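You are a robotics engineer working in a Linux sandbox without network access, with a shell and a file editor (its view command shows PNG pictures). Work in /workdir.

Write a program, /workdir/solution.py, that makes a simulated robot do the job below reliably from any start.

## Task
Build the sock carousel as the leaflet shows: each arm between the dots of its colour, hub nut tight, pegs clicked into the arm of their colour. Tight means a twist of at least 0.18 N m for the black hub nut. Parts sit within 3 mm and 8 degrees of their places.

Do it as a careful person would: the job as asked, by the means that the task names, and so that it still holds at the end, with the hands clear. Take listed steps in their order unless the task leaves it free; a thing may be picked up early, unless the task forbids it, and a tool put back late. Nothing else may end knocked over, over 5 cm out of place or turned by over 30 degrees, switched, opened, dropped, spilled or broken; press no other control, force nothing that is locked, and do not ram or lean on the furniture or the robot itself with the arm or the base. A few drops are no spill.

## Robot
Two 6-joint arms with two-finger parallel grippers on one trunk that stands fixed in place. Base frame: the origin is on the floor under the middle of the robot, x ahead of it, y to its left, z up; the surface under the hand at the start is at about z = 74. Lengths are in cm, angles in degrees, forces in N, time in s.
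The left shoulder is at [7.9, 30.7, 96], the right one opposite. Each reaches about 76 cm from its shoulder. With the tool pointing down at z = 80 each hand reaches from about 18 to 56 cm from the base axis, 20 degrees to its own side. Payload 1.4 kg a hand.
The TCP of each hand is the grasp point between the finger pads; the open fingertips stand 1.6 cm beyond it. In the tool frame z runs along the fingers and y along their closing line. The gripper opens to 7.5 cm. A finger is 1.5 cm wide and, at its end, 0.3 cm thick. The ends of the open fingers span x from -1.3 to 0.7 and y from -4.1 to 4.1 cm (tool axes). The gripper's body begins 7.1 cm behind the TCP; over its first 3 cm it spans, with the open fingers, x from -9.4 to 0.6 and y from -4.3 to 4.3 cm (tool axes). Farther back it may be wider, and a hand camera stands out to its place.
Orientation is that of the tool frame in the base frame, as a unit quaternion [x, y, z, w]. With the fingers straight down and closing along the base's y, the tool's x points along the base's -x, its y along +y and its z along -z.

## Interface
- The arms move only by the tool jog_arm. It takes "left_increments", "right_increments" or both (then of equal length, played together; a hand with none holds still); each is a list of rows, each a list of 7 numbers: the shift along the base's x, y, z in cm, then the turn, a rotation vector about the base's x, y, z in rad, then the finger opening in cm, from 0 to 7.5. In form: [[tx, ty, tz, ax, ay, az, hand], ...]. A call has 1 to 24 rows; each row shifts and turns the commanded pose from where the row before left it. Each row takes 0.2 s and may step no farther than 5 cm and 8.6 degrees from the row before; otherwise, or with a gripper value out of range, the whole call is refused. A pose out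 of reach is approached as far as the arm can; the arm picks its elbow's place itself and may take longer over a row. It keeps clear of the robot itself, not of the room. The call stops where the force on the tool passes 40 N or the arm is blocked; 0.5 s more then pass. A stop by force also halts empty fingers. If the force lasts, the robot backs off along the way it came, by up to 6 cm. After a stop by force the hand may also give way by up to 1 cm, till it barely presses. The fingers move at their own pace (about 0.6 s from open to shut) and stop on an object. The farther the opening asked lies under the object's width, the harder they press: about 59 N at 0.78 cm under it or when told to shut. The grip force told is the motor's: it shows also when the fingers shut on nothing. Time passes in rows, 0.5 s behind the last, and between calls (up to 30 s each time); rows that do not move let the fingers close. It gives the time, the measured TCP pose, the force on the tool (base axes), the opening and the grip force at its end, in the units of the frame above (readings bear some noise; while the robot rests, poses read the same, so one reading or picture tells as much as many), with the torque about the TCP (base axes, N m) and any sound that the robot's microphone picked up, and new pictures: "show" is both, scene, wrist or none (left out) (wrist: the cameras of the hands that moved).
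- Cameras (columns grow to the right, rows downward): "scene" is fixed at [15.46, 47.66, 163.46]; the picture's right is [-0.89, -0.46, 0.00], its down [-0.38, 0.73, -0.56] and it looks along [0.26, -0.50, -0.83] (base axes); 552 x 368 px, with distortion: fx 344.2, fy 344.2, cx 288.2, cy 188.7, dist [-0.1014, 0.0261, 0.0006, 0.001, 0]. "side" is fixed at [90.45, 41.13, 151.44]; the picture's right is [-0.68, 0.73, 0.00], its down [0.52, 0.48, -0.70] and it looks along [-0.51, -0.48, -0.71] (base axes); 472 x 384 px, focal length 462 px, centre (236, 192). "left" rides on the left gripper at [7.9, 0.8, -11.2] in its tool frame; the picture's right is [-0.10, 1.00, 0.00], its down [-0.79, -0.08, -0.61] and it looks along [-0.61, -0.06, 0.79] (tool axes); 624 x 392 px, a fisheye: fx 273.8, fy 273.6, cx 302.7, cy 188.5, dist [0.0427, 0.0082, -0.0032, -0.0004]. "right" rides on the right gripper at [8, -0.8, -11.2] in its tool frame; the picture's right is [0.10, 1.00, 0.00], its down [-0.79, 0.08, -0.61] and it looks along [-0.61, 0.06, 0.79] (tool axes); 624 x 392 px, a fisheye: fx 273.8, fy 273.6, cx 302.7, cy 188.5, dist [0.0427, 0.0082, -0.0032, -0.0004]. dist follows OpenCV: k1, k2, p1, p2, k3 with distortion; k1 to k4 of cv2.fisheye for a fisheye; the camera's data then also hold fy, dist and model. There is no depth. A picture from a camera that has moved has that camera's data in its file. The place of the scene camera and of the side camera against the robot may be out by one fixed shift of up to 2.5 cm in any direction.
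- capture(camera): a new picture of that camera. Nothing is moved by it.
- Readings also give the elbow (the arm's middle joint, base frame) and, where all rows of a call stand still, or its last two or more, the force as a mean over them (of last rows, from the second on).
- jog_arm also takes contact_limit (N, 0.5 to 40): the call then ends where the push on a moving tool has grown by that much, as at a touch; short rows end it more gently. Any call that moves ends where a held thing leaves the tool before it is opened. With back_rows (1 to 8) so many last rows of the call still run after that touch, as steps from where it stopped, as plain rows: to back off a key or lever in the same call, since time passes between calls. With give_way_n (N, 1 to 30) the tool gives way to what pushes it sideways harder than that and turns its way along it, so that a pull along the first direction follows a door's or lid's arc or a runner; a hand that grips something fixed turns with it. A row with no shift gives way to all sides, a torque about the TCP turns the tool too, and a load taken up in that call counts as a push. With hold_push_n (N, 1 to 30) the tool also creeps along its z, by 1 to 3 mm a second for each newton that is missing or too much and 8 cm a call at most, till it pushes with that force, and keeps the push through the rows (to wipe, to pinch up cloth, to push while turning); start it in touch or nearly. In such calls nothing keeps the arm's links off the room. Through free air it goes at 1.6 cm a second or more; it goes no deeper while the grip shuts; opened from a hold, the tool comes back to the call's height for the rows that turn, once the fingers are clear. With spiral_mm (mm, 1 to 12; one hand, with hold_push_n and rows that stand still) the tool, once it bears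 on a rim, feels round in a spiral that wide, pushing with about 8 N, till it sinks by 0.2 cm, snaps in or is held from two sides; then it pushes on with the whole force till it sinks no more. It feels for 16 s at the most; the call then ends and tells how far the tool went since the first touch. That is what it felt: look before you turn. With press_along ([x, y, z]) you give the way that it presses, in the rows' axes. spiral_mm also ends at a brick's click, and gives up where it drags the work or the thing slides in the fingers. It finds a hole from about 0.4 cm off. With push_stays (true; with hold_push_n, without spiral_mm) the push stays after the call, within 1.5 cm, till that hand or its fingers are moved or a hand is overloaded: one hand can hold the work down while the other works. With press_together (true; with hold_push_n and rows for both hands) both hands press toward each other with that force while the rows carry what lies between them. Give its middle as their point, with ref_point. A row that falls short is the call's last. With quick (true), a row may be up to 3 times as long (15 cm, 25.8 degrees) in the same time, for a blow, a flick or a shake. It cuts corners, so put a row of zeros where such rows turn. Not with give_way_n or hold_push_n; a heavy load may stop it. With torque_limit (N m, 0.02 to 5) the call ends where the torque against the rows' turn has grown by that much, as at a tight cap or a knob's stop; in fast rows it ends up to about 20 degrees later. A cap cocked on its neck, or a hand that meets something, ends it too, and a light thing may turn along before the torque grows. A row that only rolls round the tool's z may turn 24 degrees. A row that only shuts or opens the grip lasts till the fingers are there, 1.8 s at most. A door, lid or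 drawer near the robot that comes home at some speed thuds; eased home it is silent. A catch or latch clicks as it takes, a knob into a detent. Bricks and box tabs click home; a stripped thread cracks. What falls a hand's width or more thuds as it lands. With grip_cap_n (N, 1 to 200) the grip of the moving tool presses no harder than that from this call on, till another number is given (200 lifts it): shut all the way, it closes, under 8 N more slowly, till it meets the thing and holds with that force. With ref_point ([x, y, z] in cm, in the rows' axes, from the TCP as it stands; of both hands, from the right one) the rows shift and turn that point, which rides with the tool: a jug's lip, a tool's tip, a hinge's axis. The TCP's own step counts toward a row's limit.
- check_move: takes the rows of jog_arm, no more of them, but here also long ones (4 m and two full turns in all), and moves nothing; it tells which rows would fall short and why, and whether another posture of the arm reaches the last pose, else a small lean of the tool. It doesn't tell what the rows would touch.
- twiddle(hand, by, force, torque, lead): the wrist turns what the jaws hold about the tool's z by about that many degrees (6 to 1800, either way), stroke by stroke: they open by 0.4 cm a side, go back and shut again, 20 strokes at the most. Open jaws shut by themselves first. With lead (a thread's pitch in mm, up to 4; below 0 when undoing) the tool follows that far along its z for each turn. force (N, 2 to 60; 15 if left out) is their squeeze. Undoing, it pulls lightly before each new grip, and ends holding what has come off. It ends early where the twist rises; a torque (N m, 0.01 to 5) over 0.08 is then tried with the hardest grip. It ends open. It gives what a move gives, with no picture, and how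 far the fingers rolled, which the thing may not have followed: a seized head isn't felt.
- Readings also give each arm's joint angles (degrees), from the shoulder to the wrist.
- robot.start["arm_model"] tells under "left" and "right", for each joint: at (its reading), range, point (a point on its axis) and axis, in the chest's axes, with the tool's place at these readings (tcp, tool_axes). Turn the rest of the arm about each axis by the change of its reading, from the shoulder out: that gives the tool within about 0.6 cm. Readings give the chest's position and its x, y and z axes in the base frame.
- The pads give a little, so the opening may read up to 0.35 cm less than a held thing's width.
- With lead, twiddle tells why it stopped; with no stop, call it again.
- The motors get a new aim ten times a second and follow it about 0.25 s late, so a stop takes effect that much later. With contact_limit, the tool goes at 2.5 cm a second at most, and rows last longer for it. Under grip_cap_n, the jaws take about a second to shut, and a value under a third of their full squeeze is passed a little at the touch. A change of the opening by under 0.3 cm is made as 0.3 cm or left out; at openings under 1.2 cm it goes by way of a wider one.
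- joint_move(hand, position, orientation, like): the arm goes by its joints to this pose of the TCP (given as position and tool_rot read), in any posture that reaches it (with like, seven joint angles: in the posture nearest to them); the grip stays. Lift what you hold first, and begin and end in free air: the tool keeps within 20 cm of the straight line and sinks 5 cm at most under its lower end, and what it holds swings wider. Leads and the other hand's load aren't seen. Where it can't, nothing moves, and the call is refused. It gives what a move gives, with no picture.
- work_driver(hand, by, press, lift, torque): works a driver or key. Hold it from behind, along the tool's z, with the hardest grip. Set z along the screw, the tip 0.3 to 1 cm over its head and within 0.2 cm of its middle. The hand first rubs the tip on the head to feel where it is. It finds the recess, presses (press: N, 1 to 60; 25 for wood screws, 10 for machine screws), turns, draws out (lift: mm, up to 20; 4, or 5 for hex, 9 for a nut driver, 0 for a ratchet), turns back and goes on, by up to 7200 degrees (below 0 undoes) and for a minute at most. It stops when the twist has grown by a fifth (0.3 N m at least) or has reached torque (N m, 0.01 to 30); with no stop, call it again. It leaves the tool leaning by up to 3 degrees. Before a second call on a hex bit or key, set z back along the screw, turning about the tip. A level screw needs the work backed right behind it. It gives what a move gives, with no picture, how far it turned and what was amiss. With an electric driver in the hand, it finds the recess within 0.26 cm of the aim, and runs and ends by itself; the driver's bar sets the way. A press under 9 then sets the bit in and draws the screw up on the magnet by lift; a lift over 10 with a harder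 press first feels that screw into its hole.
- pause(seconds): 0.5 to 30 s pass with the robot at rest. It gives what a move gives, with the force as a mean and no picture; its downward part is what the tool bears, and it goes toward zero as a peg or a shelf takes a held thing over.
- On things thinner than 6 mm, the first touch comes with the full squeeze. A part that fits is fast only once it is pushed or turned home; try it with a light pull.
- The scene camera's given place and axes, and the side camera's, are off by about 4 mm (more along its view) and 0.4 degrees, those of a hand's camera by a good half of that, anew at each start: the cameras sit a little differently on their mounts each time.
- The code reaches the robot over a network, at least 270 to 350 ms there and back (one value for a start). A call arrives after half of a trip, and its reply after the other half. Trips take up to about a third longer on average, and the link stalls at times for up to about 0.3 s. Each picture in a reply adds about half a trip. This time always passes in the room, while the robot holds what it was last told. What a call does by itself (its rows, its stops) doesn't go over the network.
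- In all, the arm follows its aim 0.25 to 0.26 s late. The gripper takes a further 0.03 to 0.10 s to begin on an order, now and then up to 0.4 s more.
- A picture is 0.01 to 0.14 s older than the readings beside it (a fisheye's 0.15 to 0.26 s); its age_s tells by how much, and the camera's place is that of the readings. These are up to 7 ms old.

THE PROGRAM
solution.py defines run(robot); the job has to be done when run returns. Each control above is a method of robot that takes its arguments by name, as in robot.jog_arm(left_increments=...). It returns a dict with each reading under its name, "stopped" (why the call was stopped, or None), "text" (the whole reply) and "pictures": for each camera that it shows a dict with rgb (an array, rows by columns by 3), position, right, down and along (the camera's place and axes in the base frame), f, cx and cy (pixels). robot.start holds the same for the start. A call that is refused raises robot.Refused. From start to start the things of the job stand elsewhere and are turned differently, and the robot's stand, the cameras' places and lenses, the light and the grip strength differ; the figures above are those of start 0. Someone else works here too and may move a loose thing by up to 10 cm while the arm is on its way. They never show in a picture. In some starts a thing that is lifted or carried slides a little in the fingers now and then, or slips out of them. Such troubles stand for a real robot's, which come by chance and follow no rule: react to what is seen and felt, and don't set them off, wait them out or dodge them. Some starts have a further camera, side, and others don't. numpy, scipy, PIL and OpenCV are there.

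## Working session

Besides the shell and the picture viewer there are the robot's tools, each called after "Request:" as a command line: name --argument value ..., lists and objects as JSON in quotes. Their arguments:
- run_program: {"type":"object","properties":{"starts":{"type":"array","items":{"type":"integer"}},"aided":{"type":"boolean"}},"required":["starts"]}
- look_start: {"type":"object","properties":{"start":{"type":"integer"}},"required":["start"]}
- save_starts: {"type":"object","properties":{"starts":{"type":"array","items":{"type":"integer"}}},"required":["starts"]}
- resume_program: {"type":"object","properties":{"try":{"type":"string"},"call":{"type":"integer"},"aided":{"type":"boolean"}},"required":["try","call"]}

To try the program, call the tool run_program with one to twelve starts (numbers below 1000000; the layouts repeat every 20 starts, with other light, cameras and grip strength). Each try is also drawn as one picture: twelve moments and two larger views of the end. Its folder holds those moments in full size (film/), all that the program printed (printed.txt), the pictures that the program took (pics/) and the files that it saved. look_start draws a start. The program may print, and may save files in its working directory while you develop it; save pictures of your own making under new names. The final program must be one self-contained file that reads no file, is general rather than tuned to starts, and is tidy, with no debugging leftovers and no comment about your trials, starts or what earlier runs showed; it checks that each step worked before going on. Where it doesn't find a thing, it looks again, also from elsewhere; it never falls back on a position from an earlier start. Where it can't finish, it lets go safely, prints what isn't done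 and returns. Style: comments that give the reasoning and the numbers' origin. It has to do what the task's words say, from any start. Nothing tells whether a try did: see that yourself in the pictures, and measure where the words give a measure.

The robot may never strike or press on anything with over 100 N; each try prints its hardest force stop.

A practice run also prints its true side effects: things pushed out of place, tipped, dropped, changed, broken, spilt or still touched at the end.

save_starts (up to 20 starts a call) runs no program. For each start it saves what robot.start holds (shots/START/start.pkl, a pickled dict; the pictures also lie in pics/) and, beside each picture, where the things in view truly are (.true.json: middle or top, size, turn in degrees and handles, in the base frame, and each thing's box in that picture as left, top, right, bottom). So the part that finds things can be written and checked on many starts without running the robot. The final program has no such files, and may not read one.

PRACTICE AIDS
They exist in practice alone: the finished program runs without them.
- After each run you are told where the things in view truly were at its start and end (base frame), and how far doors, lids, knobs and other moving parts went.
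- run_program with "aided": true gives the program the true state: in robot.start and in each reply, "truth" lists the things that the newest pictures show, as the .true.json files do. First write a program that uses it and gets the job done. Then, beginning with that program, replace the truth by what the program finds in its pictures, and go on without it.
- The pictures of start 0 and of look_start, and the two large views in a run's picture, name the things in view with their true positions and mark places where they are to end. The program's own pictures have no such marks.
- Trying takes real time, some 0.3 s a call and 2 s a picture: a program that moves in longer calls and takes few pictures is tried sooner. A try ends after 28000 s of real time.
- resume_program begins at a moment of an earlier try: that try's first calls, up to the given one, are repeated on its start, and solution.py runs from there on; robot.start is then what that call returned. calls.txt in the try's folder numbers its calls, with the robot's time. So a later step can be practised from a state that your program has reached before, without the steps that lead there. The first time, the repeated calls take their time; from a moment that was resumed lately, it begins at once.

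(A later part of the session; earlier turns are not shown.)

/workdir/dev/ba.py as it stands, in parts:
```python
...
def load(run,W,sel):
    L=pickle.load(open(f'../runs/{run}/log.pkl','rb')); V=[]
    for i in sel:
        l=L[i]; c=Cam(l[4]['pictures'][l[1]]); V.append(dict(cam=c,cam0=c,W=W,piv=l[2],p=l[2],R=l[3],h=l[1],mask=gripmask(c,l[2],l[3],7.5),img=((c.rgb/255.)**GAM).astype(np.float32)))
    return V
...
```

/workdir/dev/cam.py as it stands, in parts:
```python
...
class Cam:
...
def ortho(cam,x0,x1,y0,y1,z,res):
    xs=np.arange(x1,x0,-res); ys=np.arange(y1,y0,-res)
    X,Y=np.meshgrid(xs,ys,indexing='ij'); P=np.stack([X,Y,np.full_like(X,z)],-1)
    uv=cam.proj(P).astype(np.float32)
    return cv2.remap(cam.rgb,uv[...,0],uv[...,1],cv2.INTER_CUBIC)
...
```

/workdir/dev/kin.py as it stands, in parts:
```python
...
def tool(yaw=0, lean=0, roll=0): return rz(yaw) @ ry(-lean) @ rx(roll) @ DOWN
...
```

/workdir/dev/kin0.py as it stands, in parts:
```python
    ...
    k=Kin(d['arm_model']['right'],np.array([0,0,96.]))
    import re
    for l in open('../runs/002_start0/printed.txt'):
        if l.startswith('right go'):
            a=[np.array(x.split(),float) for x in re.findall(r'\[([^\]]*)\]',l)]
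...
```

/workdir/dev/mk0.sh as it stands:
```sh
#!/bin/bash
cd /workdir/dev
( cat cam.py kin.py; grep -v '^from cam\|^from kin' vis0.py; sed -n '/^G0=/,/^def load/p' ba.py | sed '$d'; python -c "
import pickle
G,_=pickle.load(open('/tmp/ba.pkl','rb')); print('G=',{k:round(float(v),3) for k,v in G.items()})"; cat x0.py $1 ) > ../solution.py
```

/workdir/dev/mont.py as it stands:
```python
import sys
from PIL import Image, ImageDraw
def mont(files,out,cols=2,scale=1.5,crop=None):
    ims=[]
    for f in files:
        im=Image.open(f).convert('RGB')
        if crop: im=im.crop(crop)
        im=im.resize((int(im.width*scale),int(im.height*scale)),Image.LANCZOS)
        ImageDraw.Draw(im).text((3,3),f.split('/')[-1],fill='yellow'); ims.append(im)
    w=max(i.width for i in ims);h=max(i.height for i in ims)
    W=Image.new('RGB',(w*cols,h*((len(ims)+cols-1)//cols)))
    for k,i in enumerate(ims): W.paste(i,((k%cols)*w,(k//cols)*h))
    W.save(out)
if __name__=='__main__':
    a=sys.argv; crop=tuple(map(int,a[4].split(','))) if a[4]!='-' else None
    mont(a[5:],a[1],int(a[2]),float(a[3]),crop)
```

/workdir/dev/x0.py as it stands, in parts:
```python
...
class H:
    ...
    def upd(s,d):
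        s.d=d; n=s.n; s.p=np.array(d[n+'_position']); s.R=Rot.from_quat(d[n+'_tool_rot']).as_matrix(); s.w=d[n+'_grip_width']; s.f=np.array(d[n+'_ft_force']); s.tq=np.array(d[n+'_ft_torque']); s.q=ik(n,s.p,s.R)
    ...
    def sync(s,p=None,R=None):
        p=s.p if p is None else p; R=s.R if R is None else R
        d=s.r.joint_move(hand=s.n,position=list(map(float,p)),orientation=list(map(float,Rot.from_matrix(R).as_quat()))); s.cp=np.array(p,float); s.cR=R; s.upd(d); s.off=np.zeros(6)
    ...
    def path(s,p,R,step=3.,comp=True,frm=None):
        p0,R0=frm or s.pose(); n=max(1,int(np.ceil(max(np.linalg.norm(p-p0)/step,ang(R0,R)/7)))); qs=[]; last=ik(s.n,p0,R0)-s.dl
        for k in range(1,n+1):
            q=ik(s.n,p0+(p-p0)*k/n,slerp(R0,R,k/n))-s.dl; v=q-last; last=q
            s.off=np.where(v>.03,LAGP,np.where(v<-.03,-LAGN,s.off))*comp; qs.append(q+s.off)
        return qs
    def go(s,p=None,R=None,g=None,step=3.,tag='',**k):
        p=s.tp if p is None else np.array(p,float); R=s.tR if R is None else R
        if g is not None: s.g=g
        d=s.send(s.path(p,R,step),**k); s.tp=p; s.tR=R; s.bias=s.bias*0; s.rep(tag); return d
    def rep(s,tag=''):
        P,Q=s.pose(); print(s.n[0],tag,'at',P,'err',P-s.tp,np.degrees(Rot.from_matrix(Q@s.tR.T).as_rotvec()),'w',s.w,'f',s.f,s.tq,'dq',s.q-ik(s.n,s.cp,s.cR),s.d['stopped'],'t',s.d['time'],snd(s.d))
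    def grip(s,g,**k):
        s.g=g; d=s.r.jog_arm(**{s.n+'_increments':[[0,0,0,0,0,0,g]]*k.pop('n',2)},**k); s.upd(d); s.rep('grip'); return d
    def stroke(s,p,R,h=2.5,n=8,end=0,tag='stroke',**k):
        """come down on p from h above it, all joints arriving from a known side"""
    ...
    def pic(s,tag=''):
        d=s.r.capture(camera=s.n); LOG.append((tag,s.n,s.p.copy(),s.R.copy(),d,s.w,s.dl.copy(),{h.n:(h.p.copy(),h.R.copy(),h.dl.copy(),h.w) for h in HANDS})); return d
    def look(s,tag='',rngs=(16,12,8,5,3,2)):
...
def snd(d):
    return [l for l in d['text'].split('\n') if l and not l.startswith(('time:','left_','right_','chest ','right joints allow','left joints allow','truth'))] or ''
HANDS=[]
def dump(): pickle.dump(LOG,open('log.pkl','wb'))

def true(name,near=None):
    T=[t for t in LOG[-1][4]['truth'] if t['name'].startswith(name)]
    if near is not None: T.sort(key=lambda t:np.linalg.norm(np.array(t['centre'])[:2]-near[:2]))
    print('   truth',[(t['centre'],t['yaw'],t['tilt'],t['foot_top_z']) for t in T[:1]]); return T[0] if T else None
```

Request:
resume_program --try "008_start9" --call 98 --aided true

```text
start 9: the program ran to its end; ended at 201 s after 38 calls; force stops 0; side effects: sock blue peg0 is still touched; picture: runs/009_start9/film.png
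truly, at the start (base frame, cm): red carousel arm middle [27.5, -31.0, 75.6], turned -90.0 degrees; orange carousel arm middle [27.5, 19.0, 75.6], turned -90.0 degrees; yellow carousel arm middle [32.5, -31.0, 75.6], turned -90.0 degrees; green carousel arm middle [37.5, 19.0, 75.6], turned -90.0 degrees; blue carousel arm middle [37.5, -31.0, 75.6], turned -90.0 degrees; purple carousel arm middle [32.5, 19.0, 75.6], turned -90.0 degrees; red swivel peg middle [50.0, 14.5, 78.7], turned 0.0 degrees; red swivel peg middle [44.0, -36.9, 78.7], turned 0.0 degrees; orange swivel peg middle [44.0, 19.7, 78.7], turned 0.0 degrees; orange swivel peg middle [44.0, -26.5, 78.7], turned 0.0 degrees; yellow swivel peg middle [50.0, -36.9, 78.7], turned 0.0 degrees; yellow swivel peg middle [50.0, 19.7, 78.7], turned 0.0 degrees; green swivel peg middle [50.0, -26.5, 78.7], turned 0.0 degrees; green swivel peg middle [44.0, 24.9, 78.7], turned 0.0 degrees; blue swivel peg middle [44.0, -31.7, 78.7], turned 0.0 degrees; blue swivel peg middle [44.0, 14.5, 78.7], turned 0.0 degrees
truly, at the end (base frame, cm): red carousel arm middle [38.3, -14.4, 76.4], turned -91.0 degrees; orange carousel arm middle [27.5, 19.0, 75.6], turned -90.0 degrees; yellow carousel arm middle [32.5, -31.0, 75.6], turned -90.0 degrees; green carousel arm middle [37.5, 19.0, 75.6], turned -90.0 degrees; blue carousel arm middle [37.5, -31.0, 75.6], turned -90.0 degrees; purple carousel arm middle [32.5, 19.0, 75.6], turned -90.0 degrees; red swivel peg middle [50.0, 14.5, 78.7], turned 0.0 degrees; red swivel peg middle [44.0, -36.9, 78.7], turned 0.0 degrees; orange swivel peg middle [44.0, 19.7, 78.7], turned 0.0 degrees; orange swivel peg middle [44.0, -26.5, 78.7], turned 0.0 degrees; yellow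 swivel peg middle [50.0, -36.9, 78.7], turned 0.0 degrees; yellow swivel peg middle [50.0, 19.7, 78.7], turned 0.0 degrees; green swivel peg middle [50.0, -26.5, 78.7], turned 0.0 degrees; green swivel peg middle [44.0, 24.9, 78.7], turned 0.0 degrees; blue swivel peg middle [38.1, -12.1, 82.6], turned 91.0 degrees; blue swivel peg middle [44.0, 14.5, 78.7], turned 0.0 degrees
uth [([39.1, -11.5, 79.8], 91.0, 1, [76.2, 83.4])]
   truth [([39.2, -14.0, 76.4], -89.0, 0, [75.7, 77.2])]
r  at [ 39.07 -11.42  81.53] err [ 0.08  0.06 -1.82] [-0.01 -0.32  0.17] w 1.1 f [ 0.   0.2 12.9] [ 0.05  0.19 -0.02] dq [-0.39 -2.77 -1.27  2.51 -0.92 -0.48] None t 185.8 
       {} []
   truth [([39.1, -11.5, 79.8], 91.0, 1, [76.2, 83.4])]
   truth [([39.2, -14.0, 76.4], -89.0, 0, [75.7, 77.2])]
r  at [ 39.09 -11.42  81.63] err [ 0.1   0.06 -1.72] [-0.01 -0.32  0.17] w 1.1 f [ 0.3 -0.3  8.4] [ 0.15  0.11 -0.05] dq [-0.41 -1.7  -0.73  0.89 -0.92 -0.47] None t 187.8 
       {} []
   truth [([39.1, -11.5, 79.8], 91.0, 1, [76.2, 83.4])]
   truth [([39.2, -14.0, 76.4], -89.0, 0, [75.7, 77.2])]
r  at [ 39.06 -11.49  81.69] err [ 0.07 -0.01 -1.66] [-0.09 -0.24  0.17] w 1.1 f [ 0.2 -1.   4.8] [ 0.06 -0.03 -0.07] dq [-0.46 -0.7   0.04 -0.77 -0.94 -0.42] None t 190.0 
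       {} []
   truth [([39.1, -11.5, 79.8], 91.0, 1, [76.2, 83.4])]
   truth [([39.2, -14.0, 76.4], -89.0, 0, [75.7, 77.2])]
r  at [ 38.98 -11.54  81.78] err [-0.01 -0.06 -1.57] [-0.16  0.01  0.17] w 1.1 f [ 0.3 -0.9  0.4] [-0.01 -0.11  0.  ] dq [-0.48  0.27  0.8  -2.25 -0.86 -0.39] None t 192.2 
       {} []
   truth [([39.1, -11.5, 79.8], 91.0, 1, [76.2, 83.4])]
   truth [([39.2, -14.0, 76.4], -89.0, 0, [75.7, 77.2])]
r  at [ 38.43 -11.85  82.08] err [-0.57 -0.37 -1.27] [-1.09  1.49  0.17] w 1.1 f [-0.5 -2.  -2.3] [-0.01 -0.1  -0.04] dq [-0.43  1.21  1.23 -1.87 -0.78 -0.45] None t 194.3 
       {} []
   truth [([38.5, -11.8, 80.1], 91.0, 2, [76.5, 83.8])]
   truth [([38.4, -14.3, 76.5], -91.0, 0, [75.7, 77.2])]
r  at [ 38.28 -11.94  82.79] err [-0.72 -0.47 -0.56] [-1.63  2.4   0.17] w 1.1 f [ 1.1  0.1 -3.2] [ 0.01 -0.11 -0.06] dq [-0.44  2.02  0.79 -1.18 -0.71 -0.43] None t 196.4 
       {} []
   truth [([38.2, -11.9, 80.7], 91.0, 3, [77.1, 84.4])]
   truth [([38.3, -14.4, 76.4], -91.0, 0, [75.7, 77.2])]
r  at [ 38.14 -12.04  83.8 ] err [-0.85 -0.57  0.45] [-1.78  2.73  0.17] w 1.1 f [-0.3 -1.3 -3. ] [ 0.01 -0.08 -0.03] dq [-0.48  1.91  1.   -0.94 -0.65 -0.39] None t 198.5 
       {} []
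   truth [([38.2, -12.0, 81.7], 91.0, 3, [78.1, 85.4])]
   truth [([38.3, -14.4, 76.4], -91.0, 0, [75.7, 77.2])]
r  at [ 38.09 -12.1   84.7 ] err [-0.9  -0.62  1.35] [-1.86  2.81  0.17] w 1.1 f [ 0.4 -0.2 -3.4] [ 0.   -0.09 -0.02] dq [-0.5   1.89  1.33 -1.13 -0.66 -0.38] None t 200.7 
       {} []
   truth [([38.1, -12.1, 82.6], 91.0, 3, [78.9, 86.2])]
   truth [([38.3, -14.4, 76.4], -91.0, 0, [75.7, 77.2])]
```

```bash
cd /workdir; cut -c1-260 runs/009_start9/printed.txt | sed 's/err \[[^]]*\]//'
```

```text
{'left_position', 'left_joint angles', 'right_grip_width', 'truth', 'chest position', 'right_tool_rot', 'left_grip_width', 'time', 'stopped', 'right_elbow', 'right_position', 'left_ft_torque', 'text', "right joints allow a turn about the tool's z of", 'right_j
r  at [ 39.05 -11.43  82.38]  [ 0.08 -0.08 -0.  ] w 1.1 f [ 0.2 -0.4  1.5] [-0.13  0.01 -0.05] dq [-0.48 -1.4  -0.8   0.81 -0.71 -0.56] None t 162.6 
       {} []
r  at [ 39.03 -11.45  82.15]  [ 0.16 -0.   -0.  ] w 1.1 f [ 0.2 -0.5  1.8] [-0.08  0.01 -0.03] dq [-0.54 -1.55 -0.78  0.95 -0.6  -0.51] None t 163.8 
       {} []
r  at [ 39.01 -11.49  81.76]  [ 0.17 -0.   -0.  ] w 1.1 f [ 0.6 -0.5  2.5] [-0.09  0.02 -0.04] dq [-0.57 -1.57 -0.55  0.74 -0.6  -0.48] None t 165.1 
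       {} []
r  at [ 39.   -11.48  81.65]  [-0.08  0.08  0.  ] w 1.1 f [-0.3 -1.2  3.9] [-0.05  0.05 -0.03] dq [-0.48 -1.61 -0.94  1.38 -0.75 -0.55] None t 166.3 
       {} []
   truth [([39.0, -11.5, 79.8], 91.0, 0, [76.2, 83.4])]
r  at [ 39.   -11.48  81.63]  [ 0.08 -0.08 -0.  ] w 1.1 f [0.2 0.2 5.1] [-0.02  0.09 -0.03] dq [-0.5  -2.12 -0.84  1.56 -0.71 -0.54] None t 168.0 
       {} []
   truth [([39.0, -11.5, 79.8], 91.0, 0, [76.2, 83.4])]
r  at [ 39.   -11.47  81.6 ]  [ 0.08 -0.08 -0.  ] w 1.1 f [-0.2 -0.9  6. ] [-0.04  0.12 -0.02] dq [-0.49 -2.42 -1.03  2.06 -0.71 -0.55] None t 169.9 
       {} []
   truth [([39.0, -11.5, 79.8], 91.0, 0, [76.2, 83.4])]
r  at [ 39.01 -11.46  81.59]  [ 0.08 -0.08 -0.  ] w 1.1 f [0.7 0.2 8. ] [ 0.02  0.14 -0.01] dq [-0.48 -2.73 -1.27  2.6  -0.71 -0.56] None t 171.6 
       {} []
   truth [([39.0, -11.5, 79.8], 91.0, 0, [76.2, 83.4])]
r  at [ 39.01 -11.45  81.57]  [ 0.08 -0.08 -0.  ] w 1.1 f [ 0.  -1.   9.9] [ 0.01  0.18 -0.03] dq [-0.47 -3.05 -1.46  3.12 -0.71 -0.57] None t 173.4 
       {} []
r  at [ 39.01 -11.43  81.54]  [ 0.08 -0.08 -0.  ] w 1.1 f [ 0.7 -0.8 12.9] [0.07 0.19 0.  ] dq [-0.45 -3.36 -1.65  3.61 -0.71 -0.59] None t 174.7 
       {} []
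r  at [ 39.   -11.42  81.49]  [ 0.08 -0.08 -0.  ] w 1.1 f [-0.9 -1.4 13. ] [0.03 0.17 0.01] dq [-0.43 -3.67 -1.78  4.06 -0.72 -0.61] None t 175.9 
       {} []
   truth [([39.0, -11.5, 79.8], 91.0, 0, [76.2, 83.4])]
r  at [ 39.02 -11.43  81.48]  [ 0.08 -0.08 -0.  ] w 1.1 f [-0.7 -0.6 13.5] [0.06 0.24 0.  ] dq [-0.46 -4.01 -1.97  4.59 -0.71 -0.58] None t 177.7 
       {} []
r  at [ 39.02 -11.42  81.46]  [ 0.08 -0.08 -0.  ] w 1.1 f [-0.3 -0.8 16.3] [0.06 0.25 0.01] dq [-0.45 -4.35 -2.13  5.09 -0.71 -0.6 ] None t 178.9 
       {} []
r  at [ 39.05 -11.43  81.43]  [ 0.08 -0.08 -0.  ] w 1.1 f [-2.8 -0.3 16.8] [ 0.05  0.25 -0.04] dq [-0.48 -4.67 -2.31  5.58 -0.71 -0.56] None t 180.2 
       {} []
r  at [ 39.06 -11.44  81.4 ]  [-0.01 -0.16  0.  ] w 1.1 f [-1.5 -0.2 18.7] [ 0.06  0.31 -0.02] dq [-0.45 -5.03 -2.42  6.04 -0.83 -0.58] None t 181.4 
       {} []
   truth [([39.1, -11.5, 79.8], 91.0, 1, [76.2, 83.4])]
r  at [ 39.08 -11.43  81.48]  [-0.   -0.16  0.16] w 1.1 f [-1.2  0.2 16. ] [ 0.1   0.2  -0.02] dq [-0.45 -3.82 -2.01  4.42 -0.82 -0.43] None t 183.6 
       {} []
   truth [([39.1, -11.5, 79.8], 91.0, 1, [76.2, 83.4])]
   truth [([39.2, -14.0, 76.4], -89.0, 0, [75.7, 77.2])]
r  at [ 39.07 -11.42  81.53]  [-0.01 -0.32  0.17] w 1.1 f [ 0.   0.2 12.9] [ 0.05  0.19 -0.02] dq [-0.39 -2.77 -1.27  2.51 -0.92 -0.48] None t 185.8 
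       {} []
   truth [([39.1, -11.5, 79.8], 91.0, 1, [76.2, 83.4])]
   truth [([39.2, -14.0, 76.4], -89.0, 0, [75.7, 77.2])]
r  at [ 39.09 -11.42  81.63]  [-0.01 -0.32  0.17] w 1.1 f [ 0.3 -0.3  8.4] [ 0.15  0.11 -0.05] dq [-0.41 -1.7  -0.73  0.89 -0.92 -0.47] None t 187.8 
       {} []
   truth [([39.1, -11.5, 79.8], 91.0, 1, [76.2, 83.4])]
   truth [([39.2, -14.0, 76.4], -89.0, 0, [75.7, 77.2])]
r  at [ 39.06 -11.49  81.69]  [-0.09 -0.24  0.17] w 1.1 f [ 0.2 -1.   4.8] [ 0.06 -0.03 -0.07] dq [-0.46 -0.7   0.04 -0.77 -0.94 -0.42] None t 190.0 
       {} []
   truth [([39.1, -11.5, 79.8], 91.0, 1, [76.2, 83.4])]
   truth [([39.2, -14.0, 76.4], -89.0, 0, [75.7, 77.2])]
r  at [ 38.98 -11.54  81.78]  [-0.16  0.01  0.17] w 1.1 f [ 0.3 -0.9  0.4] [-0.01 -0.11  0.  ] dq [-0.48  0.27  0.8  -2.25 -0.86 -0.39] None t 192.2 
       {} []
   truth [([39.1, -11.5, 79.8], 91.0, 1, [76.2, 83.4])]
   truth [([39.2, -14.0, 76.4], -89.0, 0, [75.7, 77.2])]
r  at [ 38.43 -11.85  82.08]  [-1.09  1.49  0.17] w 1.1 f [-0.5 -2.  -2.3] [-0.01 -0.1  -0.04] dq [-0.43  1.21  1.23 -1.87 -0.78 -0.45] None t 194.3 
       {} []
   truth [([38.5, -11.8, 80.1], 91.0, 2, [76.5, 83.8])]
   truth [([38.4, -14.3, 76.5], -91.0, 0, [75.7, 77.2])]
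r  at [ 38.28 -11.94  82.79]  [-1.63  2.4   0.17] w 1.1 f [ 1.1  0.1 -3.2] [ 0.01 -0.11 -0.06] dq [-0.44  2.02  0.79 -1.18 -0.71 -0.43] None t 196.4 
       {} []
   truth [([38.2, -11.9, 80.7], 91.0, 3, [77.1, 84.4])]
   truth [([38.3, -14.4, 76.4], -91.0, 0, [75.7, 77.2])]
r  at [ 38.14 -12.04  83.8 ]  [-1.78  2.73  0.17] w 1.1 f [-0.3 -1.3 -3. ] [ 0.01 -0.08 -0.03] dq [-0.48  1.91  1.   -0.94 -0.65 -0.39] None t 198.5 
       {} []
   truth [([38.2, -12.0, 81.7], 91.0, 3, [78.1, 85.4])]
   truth [([38.3, -14.4, 76.4], -91.0, 0, [75.7, 77.2])]
r  at [ 38.09 -12.1   84.7 ]  [-1.86  2.81  0.17] w 1.1 f [ 0.4 -0.2 -3.4] [ 0.   -0.09 -0.02] dq [-0.5   1.89  1.33 -1.13 -0.66 -0.38] None t 200.7 
       {} []
   truth [([38.1, -12.1, 82.6], 91.0, 3, [78.9, 86.2])]
   truth [([38.3, -14.4, 76.4], -91.0, 0, [75.7, 77.2])]
```

```bash
cd /workdir; python - <<'E'
import pickle,sys
sys.path.insert(0,'dev')
from cam import *
from PIL import Image
G,cams=pickle.load(open('/tmp/ba.pkl','rb'))
# cams: pics 0,5,6,7,8,9,11,12,13 of run 002
rows=[]
for z in (75.3,76.9):
    r=[]
    for k in (0,4,5,7,8):
        c=cams[k][0]; a=ortho(c,31,41,-51.5,-41.5,z,0.03); a=np.clip(a.astype(float)*2,0,255).astype(np.uint8); r.append(a); print(c.c)
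    rows.append(np.hstack(r))
L=pickle.load(open('runs/006_start9/log.pkl','rb')); r=[]
L2=pickle.load(open('runs/008_start9/log.pkl','rb'))
for l,z in ((L[0],75.3),(L[0],76.9),(L[1],75.3),(L[1],76.9),(L2[7],75.3)):
    c=Cam(l[4]['pictures']['right']); c.c,c.R=l[-2],l[-1]; a=ortho(c,26,36,-46.5,-36.5,z,0.03); r.append(np.clip(a.astype(float)*2,0,255).astype(np.uint8))
rows.append(np.hstack(r))
Image.fromarray(np.vstack(rows)).save('/tmp/a.png')
E
```

```text
[ 31.42216207 -37.27305419 106.63346871]
[ 25.89243192 -36.76196033  92.1087742 ]
[ 27.68101882 -46.85184606  91.77512261]
[ 42.41883869 -22.57452148  97.57456262]
[ 28.20448048 -36.58504453 103.35075584]
[ 31.42216207 -37.27305419 106.63346871]
[ 25.89243192 -36.76196033  92.1087742 ]
[ 27.68101882 -46.85184606  91.77512261]
[ 42.41883869 -22.57452148  97.57456262]
[ 28.20448048 -36.58504453 103.35075584]
```

View /tmp/a.png

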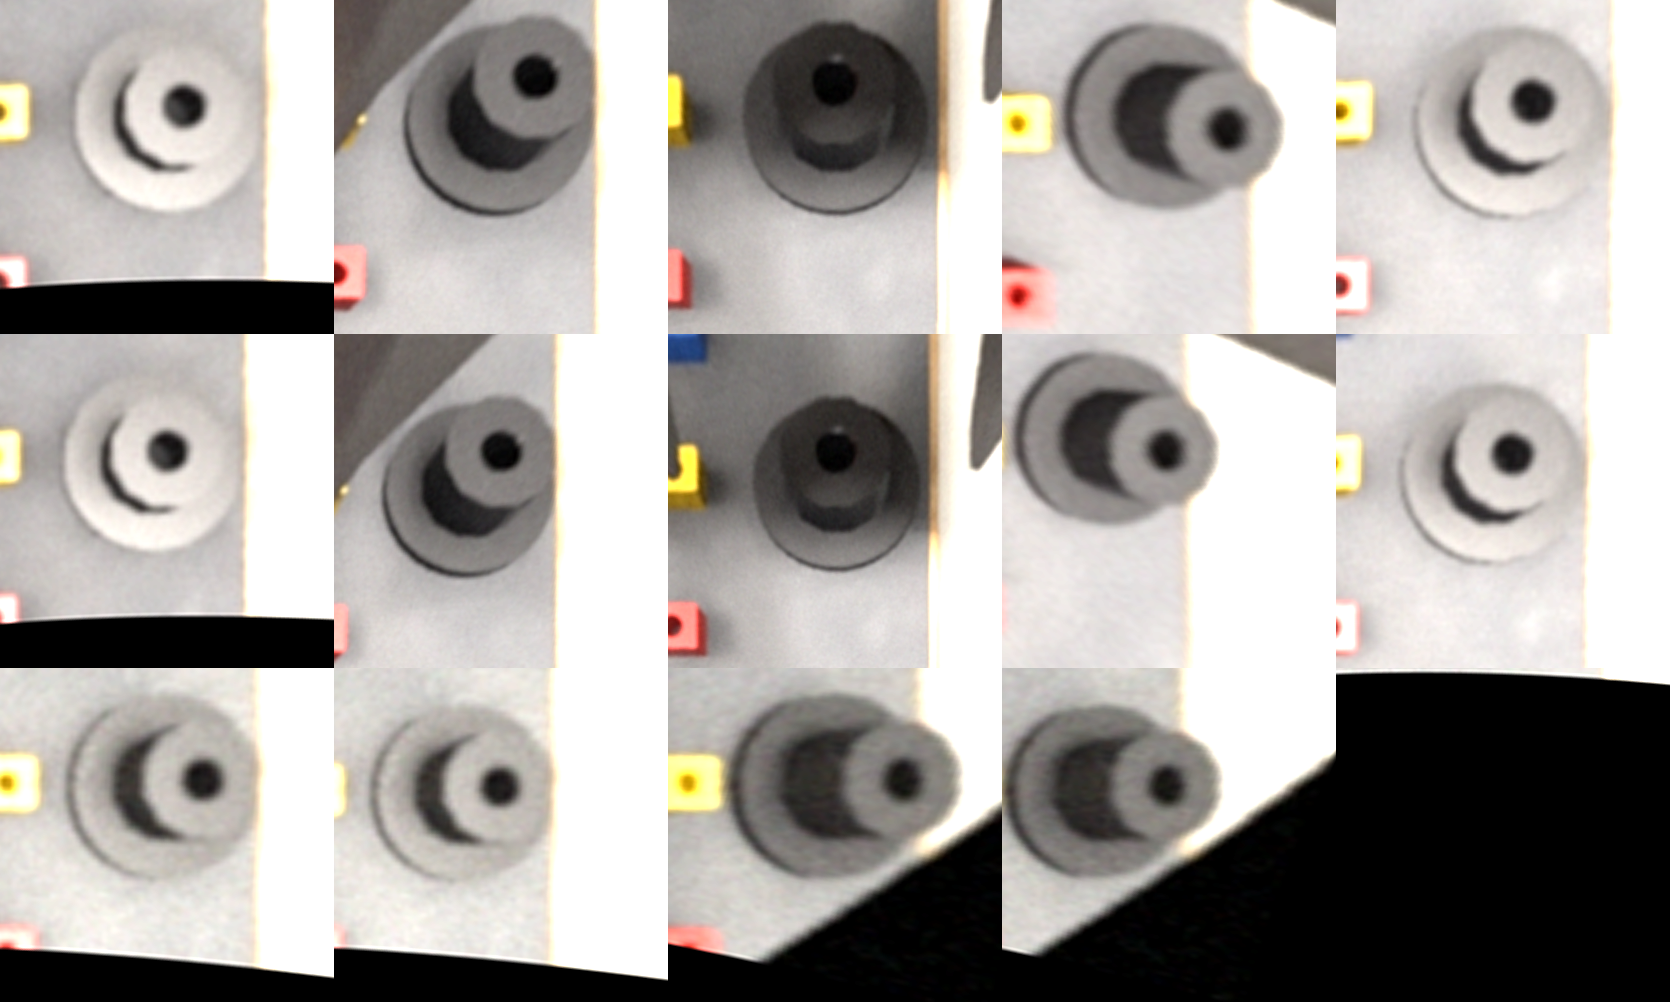

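```bash
cd /workdir/dev; python - <<'E'
s=open('x0.py').read()
s=s.replace("""    return [l for l in d['text'].split('\\n') if l and not l.startswith(('time:','left_','right_','chest ','right joints allow','left joints allow','truth'))] or ''""",
"""    import re
    return [l for l in d['text'].split('\\n') if l and not re.match(r'time:|(left|right)_(position|tool_rot|ft_force|ft_torque|grip_width|grip_force|joint angles|elbow):|chest |(right|left) joints allow|truth',l)] or ''""")
open('x0.py','w').write(s)
E
cat > e8.py <<'E'
B0=(37.5,-6); W=np.array([39,-6,0.])
def run(robot):
  try:
    R=H(robot,'right'); L=H(robot,'left'); HANDS.extend([R,L]); GONE.append('red'); R.g=3.5
    R.dl=np.array([-.74,2.11,-3.11,3.07,.33,2.58]); R.sync(); L.sync()
    def J(rows,**k):
        d=robot.jog_arm(right_increments=rows,**k); R.upd(d); R.cp=R.cp+np.array(rows)[:,:3].sum(0); R.rep()
    L.dl=np.array([-1.3,1.2,-1,-2,2.5,-1.7])
    R.go([39,-16,90],tool(90,0)); R.go([44,-31.7,89],tool(0,0)); R.look('a')
    P=np.array([44,-36.9,0])
    for k in range(2): R.stroke(P+[0,0,84.5],tool(0,0)); R.look('b'); true('red swivel',P)
    R.stroke(P+[0,0,80.6],tool(0,0),h=3.9); R.look('c')
    R.grip(0); R.look('held'); true('red swivel',P)
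    R.go(P+[0,0,84],step=.5); R.go(P+[0,0,92]); R.pic('held'); true('red swivel',P)
    R.go([38,-9,88]); R.look('held')
    L.go([36,16,90],tool(0,0)); L.look('l',(20,16,12,8,5,3,2))
    L.go([44,5,84],tool(0,0)); L.look('side')
    R.go([37,-7,86]); L.pic('side')
    L.go([42,6,88],tool(-35,0)); L.look('side')
    R.go([39,-14,90],tool(0,0)); L.go([36,16,92],tool(0,0)); L.go([33,30,95],tool(0,0))
    R.go([39,-16.4,88],tool(90,0)); R.look('f')
    for k in range(3): R.stroke([39,-16.4,83.4],tool(90,0)); R.look('g'); true('red swivel',R.p)
    d=R.stroke([39,-16.4,83.4],tool(90,0),end=1.6); R.look('h'); true('red swivel',R.p)
    for k in range(9):
        J([[0,0,-.25,0,0,0,0]]*2)
        if k%3==2: R.pic(); true('red swivel',R.p)
    J([[0,0,.5,0,0,0,0]]*9)
    for k in range(4):
        J([[0,0,.25,0,0,0,0]]*3); R.pic(); true('red swivel',R.p); true('red car')
  finally: dump()
E
./mk0.sh e8.py
```

```text
(no output)
```

Request:
resume_program --try "007_start9" --call 59 --aided true

```text
start 9: the program ran to its end; ended at 187 s after 60 calls; force stops 0; side effects: sock red peg1 is still touched; picture: runs/010_start9/film.png
truly, at the start (base frame, cm): red carousel arm middle [27.5, -31.0, 75.6], turned -90.0 degrees; orange carousel arm middle [27.5, 19.0, 75.6], turned -90.0 degrees; yellow carousel arm middle [32.5, -31.0, 75.6], turned -90.0 degrees; green carousel arm middle [37.5, 19.0, 75.6], turned -90.0 degrees; blue carousel arm middle [37.5, -31.0, 75.6], turned -90.0 degrees; purple carousel arm middle [32.5, 19.0, 75.6], turned -90.0 degrees; red swivel peg middle [50.0, 14.5, 78.7], turned 0.0 degrees; red swivel peg middle [44.0, -36.9, 78.7], turned 0.0 degrees; orange swivel peg middle [44.0, 19.7, 78.7], turned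 0.0 degrees; orange swivel peg middle [44.0, -26.5, 78.7], turned 0.0 degrees; yellow swivel peg middle [50.0, -36.9, 78.7], turned 0.0 degrees; yellow swivel peg middle [50.0, 19.7, 78.7], turned 0.0 degrees; green swivel peg middle [50.0, -26.5, 78.7], turned 0.0 degrees; green swivel peg middle [44.0, 24.9, 78.7], turned 0.0 degrees; blue swivel peg middle [44.0, -31.7, 78.7], turned 0.0 degrees; blue swivel peg middle [44.0, 14.5, 78.7], turned 0.0 degrees
truly, at the end (base frame, cm): red carousel arm middle [38.1, -14.3, 76.8], turned -91.0 degrees; orange carousel arm middle [27.5, 19.0, 75.6], turned -90.0 degrees; yellow carousel arm middle [32.5, -31.0, 75.6], turned -90.0 degrees; green carousel arm middle [37.5, 19.0, 75.6], turned -90.0 degrees; blue carousel arm middle [37.5, -31.0, 75.6], turned -90.0 degrees; purple carousel arm middle [32.5, 19.0, 75.6], turned -90.0 degrees; red swivel peg middle [50.0, 14.5, 78.7], turned 0.0 degrees; red swivel peg middle [38.1, -16.7, 80.2], turned 91.0 degrees; orange swivel peg middle [44.0, 19.7, 78.7], turned 0.0 degrees; orange swivel peg middle [44.0, -26.5, 78.7], turned 0.0 degrees; yellow swivel peg middle [50.0, -36.9, 78.7], turned 0.0 degrees; yellow swivel peg middle [50.0, 19.7, 78.7], turned 0.0 degrees; green swivel peg middle [50.0, -26.5, 78.7], turned 0.0 degrees; green swivel peg middle [44.0, 24.9, 78.7], turned 0.0 degrees; blue swivel peg middle [44.0, -31.7, 78.7], turned 0.0 degrees; blue swivel peg middle [44.0, 14.5, 78.7], turned 0.0 degrees
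0, 1, [76.6, 83.9])]
r  at [ 39.1  -16.47  81.86] err [ 0.1  -0.07  0.06] [ 0.08 -0.55  0.  ] w 1.1 f [ 0.   0.3 14. ] [ 0.06  0.2  -0.05] dq [-0.28 -4.07 -1.92  4.34 -0.92 -0.76] None t 169.2 
r  at [ 39.12 -16.48  81.44] err [ 0.12 -0.08 -0.36] [ 0.08 -0.55  0.  ] w 1.1 f [-0.8 -0.9 16. ] [ 0.11  0.28 -0.03] dq [-0.3  -4.25 -1.89  4.49 -0.92 -0.73] None t 170.5 ['heard: snap']
r  at [ 39.13 -16.49  81.4 ] err [ 0.13 -0.09 -0.4 ] [ 0.08 -0.55  0.  ] w 1.1 f [-2.2  0.1 18.5] [ 0.14  0.34 -0.01] dq [-0.33 -4.88 -2.12  5.35 -0.92 -0.71] None t 171.7 
   truth [([39.2, -16.3, 79.8], 91.0, 1, [76.2, 83.4])]
r  at [ 39.11 -16.44  81.38] err [ 0.11 -0.04 -0.42] [-0.09 -0.55  0.  ] w 1.1 f [-1.1  0.  21.8] [ 0.18  0.33 -0.02] dq [-0.17 -5.48 -2.43  6.34 -1.06 -0.86] None t 173.5 
r  at [ 39.13 -16.46  81.34] err [ 0.13 -0.06 -0.46] [-0.09 -0.55  0.  ] w 1.1 f [-3.7 -0.1 24.6] [ 0.21  0.36 -0.01] dq [-0.21 -6.13 -2.63  7.2  -1.06 -0.82] None t 174.7 
r  at [ 39.11 -16.44  81.3 ] err [ 0.11 -0.04 -0.5 ] [-0.34 -0.63  0.17] w 1.1 f [-2.8 -1.3 27.8] [0.22 0.46 0.  ] dq [-0.05 -6.78 -2.79  8.05 -1.32 -0.81] None t 176.0 
   truth [([39.2, -16.3, 79.8], 91.0, 2, [76.2, 83.4])]
r  at [ 39.12 -16.48  81.61] err [ 0.12 -0.08 -0.19] [-0.42 -0.7   0.26] w 1.1 f [-0.3 -0.5  8.8] [ 0.15  0.06 -0.03] dq [-0.07 -1.15 -0.49  0.09 -1.42 -0.71] None t 179.1 
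r  at [ 39.02 -16.5   81.71] err [ 0.02 -0.1  -0.09] [-0.58 -0.54  0.26] w 1.1 f [-1.2 -0.6  1.9] [ 0.08 -0.09 -0.04] dq [ 0.01 -0.36  0.04 -1.   -1.49 -0.79] None t 180.5 
   truth [([39.2, -16.3, 79.8], 91.0, 2, [76.2, 83.4])]
   truth [([39.2, -13.9, 76.4], -90.0, 0, [75.7, 77.2])]
r  at [ 38.84 -16.55  81.75] err [-0.16 -0.15 -0.05] [-0.65 -0.13  0.25] w 1.1 f [ 0.2 -0.4 -0.9] [ 0.02 -0.14 -0.07] dq [ 0.01  0.41  0.71 -2.06 -1.35 -0.79] None t 182.5 
   truth [([39.0, -16.4, 79.8], 91.0, 1, [76.2, 83.4])]
   truth [([39.0, -13.9, 76.4], -90.0, 0, [75.7, 77.2])]
r  at [ 38.27 -16.84  81.9 ] err [-0.73 -0.44  0.1 ] [-1.08  1.51  0.24] w 1.1 f [-0.6  0.2 -3.4] [ 0.01 -0.12 -0.05] dq [-0.13  1.19  1.15 -1.63 -0.95 -0.67] None t 184.4 
   truth [([38.3, -16.6, 79.9], 91.0, 2, [76.3, 83.6])]
   truth [([38.3, -14.2, 76.5], -91.0, 1, [75.7, 77.3])]
r  at [ 38.07 -16.91  82.26] err [-0.93 -0.51  0.46] [-1.39  2.16  0.24] w 1.1 f [-0.4  0.  -3.8] [-0.05 -0.09 -0.07] dq [-0.09  1.79  1.33 -1.68 -0.91 -0.71] None t 186.4 
   truth [([38.1, -16.7, 80.2], 91.0, 3, [76.6, 83.9])]
   truth [([38.1, -14.3, 76.8], -91.0, 2, [75.9, 77.7])]
```

```bash
cd /workdir; cut -c1-230 runs/010_start9/printed.txt | sed -n '27,42p';  P=runs/010_start9/pics; ls $P/*.png | xargs -n1 basename | tr '\n' ' '; python dev/mont.py /tmp/a.png 2 1.5 - $(ls $P/*_left.png | tail -2)
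```

```text
r  at [ 38.67 -14.14  89.54] err [-0.33 -0.14 -0.46] [-0.68  0.84 -0.87] w 1.1 f [ 0.4  0.5 -2.6] [ 0.09 -0.05 -0.05] dq [ 0.38  1.75  1.38 -1.49  0.62 -1.6 ] None t 138.4 
l  at [36.03 16.28 91.98] err [ 0.03  0.28 -0.02] [ 0.08  0.46 -0.49] w 7.49 f [ 4.4 -1.8  1.7] [ 0.09  0.08 -0.03] dq [ 0.04  1.69 -1.87  1.93  0.81 -1.59] None t 140.5 
l  at [32.65 30.12 94.77] err [-0.35  0.12 -0.23] [0.53 0.84 1.22] w 7.49 f [5.2 0.2 0.9] [-0.06 -0.15  0.04] dq [-0.23  1.49 -1.03 -1.31 -0.38  1.81] None t 142.4 
r  at [ 38.73 -16.58  87.43] err [-0.27 -0.18 -0.57] [-0.27  0.78 -1.76] w 1.1 f [ 5.9  2.3 -0.6] [-0.09  0.05 -0.05] dq [-0.58  2.1  -1.2   1.22 -0.75 -2.24] None t 145.8 
   look f 211 0.14 moved [-0.64  0.05 -0.21] delta [-0.63  2.3  -3.15  3.74  0.16  1.89]
r stroke at [ 38.69 -16.68  83.09] err [-0.31 -0.28 -0.31] [-0.15  0.49 -0.04] w 1.1 f [ 1.1 -0.4  2.5] [-0.11  0.02 -0.04] dq [-0.55 -1.44 -0.71  1.15 -0.8  -0.54] None t 149.9 
   look g 190 0.15 moved [ 0.06 -0.06  0.19] delta [-0.74  1.91 -3.03  3.79  0.2   2.47]
   truth [([38.9, -16.6, 81.5], 91.0, 1, [77.9, 85.1])]
r stroke at [ 39.2  -16.32  83.42] err [0.2  0.08 0.02] [ 0.13 -0.04 -0.13] w 1.1 f [ 1.2 -0.2  2. ] [-0.12  0.04 -0.04] dq [-0.63 -1.11 -1.29  1.31 -0.71 -0.58] None t 153.9 
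   look g 196 0.14 moved [ 0.03 -0.01  0.05] delta [-0.78  1.91 -3.15  3.9   0.2   2.47]
   truth [([39.4, -16.1, 81.7], 90.0, 1, [78.0, 85.3])]
r stroke at [ 38.82 -16.19  83.39] err [-0.18  0.21 -0.01] [ 0.03 -0.12  0.16] w 1.1 f [-0.5 -0.3  2.8] [-0.07  0.02 -0.03] dq [-0.2  -1.33 -0.92  1.03 -0.74 -0.86] None t 158.1 
   look g 193 0.12 moved [ 0.    0.03 -0.02] delta [-0.74  1.92 -3.13  3.84  0.19  2.46]
   truth [([38.9, -16.0, 81.6], 91.0, 1, [77.9, 85.2])]
r stroke at [ 39.06 -16.55  82.29] err [ 0.06 -0.15  0.49] [-0.1  -0.14 -0.06] w 1.1 f [0.5 0.5 5. ] [-0.06  0.07 -0.05] dq [-0.39 -1.94 -1.19  1.84 -0.89 -0.73] None t 163.2 
   look h 181 0.14 moved [-0.01 -0.02  0.06] delta [-0.75  1.76 -3.02  3.81  0.18  2.45]
083_right.png 085_right.png 088_right.png 090_right.png 093_right.png 096_right.png 099_right.png 101_left.png 103_left.png 106_left.png 108_left.png 114_right.png 116_right.png 119_right.png 121_right.png 124_right.png 129_right.png 133_right.png 137_right.png 141_right.png 143_right.png 145_right.png 147_right.png 
```

View /tmp/a.png

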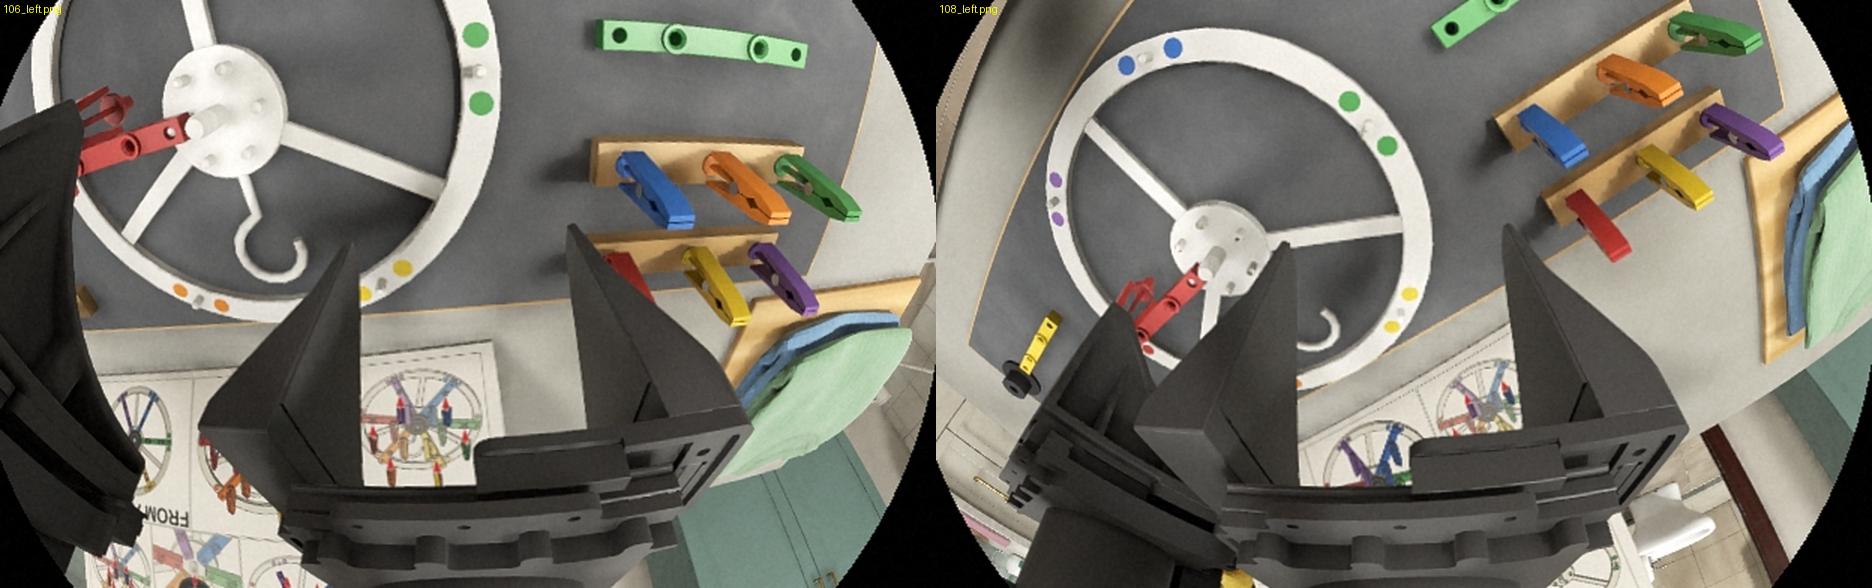

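```bash
cd /workdir/dev; cat > e9.py <<'E'
B0=(37.5,-6); W=np.array([39,-6,0.])
def run(robot):
  try:
    R=H(robot,'right'); L=H(robot,'left'); HANDS.extend([R,L]); GONE.append('red'); R.g=5.4
    R.dl=np.array([-.74,2.11,-3.11,3.07,.33,2.58]); R.sync(); L.sync()
    def J(rows,**k):
        d=robot.jog_arm(right_increments=rows,**k); R.upd(d); R.cp=R.cp+np.array(rows)[:,:3].sum(0); R.rep()
    R.go([39,-16,90],tool(90,0)); R.go([35,-36,89],tool(0,0)); R.look('a')
    P=np.array([32.5,-41.5,0])
    for k in range(3): R.stroke(P+[0,0,79.5],tool(0,0)); R.look('b')
    R.stroke(P+[0,0,77.1],tool(0,0),h=2.4); R.look('c')
    R.grip(0); R.look('held')
    R.go(P+[0,0,88]); R.pic('held')
    R.go([39,-6,88],tool(30,0)); R.look('held')
    for k in range(3): R.stroke([39,-6,82.2],tool(30,0)); R.look('g')
    d=R.stroke([39,-6,82.2],tool(30,0),end=1.6); R.look('h')
    for k in range(4): J([[0,0,-.25,0,0,0,0]]*2)
    R.look('i')
    for k in range(6):
        d=robot.twiddle(hand='right',by=360,force=15,torque=0.3,lead=1.5); R.upd(d); R.rep(); R.pic(); true('red car')
  finally: dump()
E
./mk0.sh e9.py
```

```text
(no output)
```

Request:
resume_program --try "007_start9" --call 59 --aided true

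```text
start 9: the program ran to its end; ended at 238 s after 44 calls; force stops 0; side effects: none; picture: runs/011_start9/film.png
truly, at the start (base frame, cm): red carousel arm middle [27.5, -31.0, 75.6], turned -90.0 degrees; orange carousel arm middle [27.5, 19.0, 75.6], turned -90.0 degrees; yellow carousel arm middle [32.5, -31.0, 75.6], turned -90.0 degrees; green carousel arm middle [37.5, 19.0, 75.6], turned -90.0 degrees; blue carousel arm middle [37.5, -31.0, 75.6], turned -90.0 degrees; purple carousel arm middle [32.5, 19.0, 75.6], turned -90.0 degrees; red swivel peg middle [50.0, 14.5, 78.7], turned 0.0 degrees; red swivel peg middle [44.0, -36.9, 78.7], turned 0.0 degrees; orange swivel peg middle [44.0, 19.7, 78.7], turned 0.0 degrees; orange swivel peg middle [44.0, -26.5, 78.7], turned 0.0 degrees; yellow swivel peg middle [50.0, -36.9, 78.7], turned 0.0 degrees; yellow swivel peg middle [50.0, 19.7, 78.7], turned 0.0 degrees; green swivel peg middle [50.0, -26.5, 78.7], turned 0.0 degrees; green swivel peg middle [44.0, 24.9, 78.7], turned 0.0 degrees; blue swivel peg middle [44.0, -31.7, 78.7], turned 0.0 degrees; blue swivel peg middle [44.0, 14.5, 78.7], turned 0.0 degrees
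truly, at the end (base frame, cm): red carousel arm middle [37.9, -9.7, 76.4], turned -84.0 degrees; orange carousel arm middle [27.5, 19.0, 75.6], turned -90.0 degrees; yellow carousel arm middle [32.5, -31.0, 75.6], turned -90.0 degrees; green carousel arm middle [37.5, 19.0, 75.6], turned -90.0 degrees; blue carousel arm middle [37.5, -31.0, 75.6], turned -90.0 degrees; purple carousel arm middle [32.5, 19.0, 75.6], turned -90.0 degrees; red swivel peg middle [50.0, 14.5, 78.7], turned 0.0 degrees; red swivel peg middle [44.0, -36.9, 78.7], turned 0.0 degrees; orange swivel peg middle [44.0, 19.7, 78.7], turned 0.0 degrees; orange swivel peg middle [44.0, -26.5, 78.7], turned 0.0 degrees; yellow swivel peg middle [50.0, -36.9, 78.7], turned 0.0 degrees; yellow swivel peg middle [50.0, 19.7, 78.7], turned 0.0 degrees; green swivel peg middle [50.0, -26.5, 78.7], turned 0.0 degrees; green swivel peg middle [44.0, 24.9, 78.7], turned 0.0 degrees; blue swivel peg middle [44.0, -31.7, 78.7], turned 0.0 degrees; blue swivel peg middle [44.0, 14.5, 78.7], turned 0.0 degrees
 delta [-1.44  1.28 -2.5   3.65 -0.27  2.92]
r  at [40.04 -6.24 78.32] err [ 1.04 -0.24 -2.28] [ -2.68   2.7  -91.05] w 5.66 f [-3.4 -1.3  3. ] [-0.02 -0.09  0.  ] dq [ -7.42  -5.91   8.61  -1.03   1.01 -84.25] the grip shut on nothing t 208.8 ['left_mean force: [0.13, -0.11, -0.03]', 'right_mean force: [-3.21, -1.22, 2.47]', 'fingers rolled: 91.0', 'strokes: 3', 'stopped: the grip shut on nothing']
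   truth [([40.0, -13.8, 76.4], -88.0, 0, [75.7, 77.2])]
r  at [40.05 -6.16 78.66] err [ 1.05 -0.16 -1.94] [ -3.18   2.39 -85.65] w 3.74 f [-1.6 -2.   0.4] [ 0.01  0.03 -0.03] dq [ -7.08  -4.98   5.99   1.11   0.5  -79.19] the grip shut on nothing t 227.2 ['left_mean force: [0.25, -0.17, -0.06]', 'right_mean force: [-1.44, -1.38, 1.54]', 'fingers rolled: 0.0', 'strokes: 0', 'stopped: the grip shut on nothing']
   truth [([37.9, -9.7, 76.4], -84.0, 0, [75.7, 77.2])]
r  at [40.06 -6.16 78.71] err [ 1.06 -0.16 -1.89] [ -3.21   2.51 -85.65] w 0.0 f [ 0.2 -0.1 -0.6] [-0.02 -0.02  0.02] dq [ -7.12  -4.96   5.85   1.29   0.59 -79.15] the grip shut on nothing t 228.6 ['fingers rolled: 0.0', 'strokes: 0', 'stopped: the grip shut on nothing']
   truth [([37.9, -9.7, 76.4], -84.0, 0, [75.7, 77.2])]
r  at [40.06 -6.16 78.71] err [ 1.06 -0.16 -1.89] [ -3.21   2.51 -85.65] w 0.0 f [ 0.2 -0.4 -0.7] [-0.01  0.   -0.01] dq [ -7.12  -4.96   5.85   1.29   0.59 -79.15] the jaws are shut, and hold nothing t 231.5 ['left_mean force: [-0.13, -0.1, -0.34]', 'right_mean force: [0.04, 0.08, 0.02]', 'fingers rolled: 0.0', 'strokes: 0', 'stopped: the jaws are shut, and hold nothing']
   truth [([37.9, -9.7, 76.4], -84.0, 0, [75.7, 77.2])]
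r  at [40.06 -6.16 78.71] err [ 1.06 -0.16 -1.89] [ -3.21   2.51 -85.65] w 0.0 f [ 0.1  1.3 -1. ] [-0.01  0.01 -0.04] dq [ -7.12  -4.96   5.85   1.29   0.59 -79.15] the jaws are shut, and hold nothing t 234.4 ['left_mean force: [0.13, -0.06, -0.07]', 'right_mean force: [-0.04, 0.01, 0.08]', 'fingers rolled: 0.0', 'strokes: 0', 'stopped: the jaws are shut, and hold nothing']
   truth [([37.9, -9.7, 76.4], -84.0, 0, [75.7, 77.2])]
r  at [40.06 -6.16 78.71] err [ 1.06 -0.16 -1.89] [ -3.21   2.51 -85.65] w 0.0 f [-0.2 -0.4  0.5] [ 0.   -0.01  0.  ] dq [ -7.12  -4.96   5.85   1.29   0.59 -79.15] the jaws are shut, and hold nothing t 237.2 ['left_mean force: [0.08, -0.13, -0.23]', 'right_mean force: [0.03, -0.02, 0.01]', 'fingers rolled: 0.0', 'strokes: 0', 'stopped: the jaws are shut, and hold nothing']
   truth [([37.9, -9.7, 76.4], -84.0, 0, [75.7, 77.2])]
```

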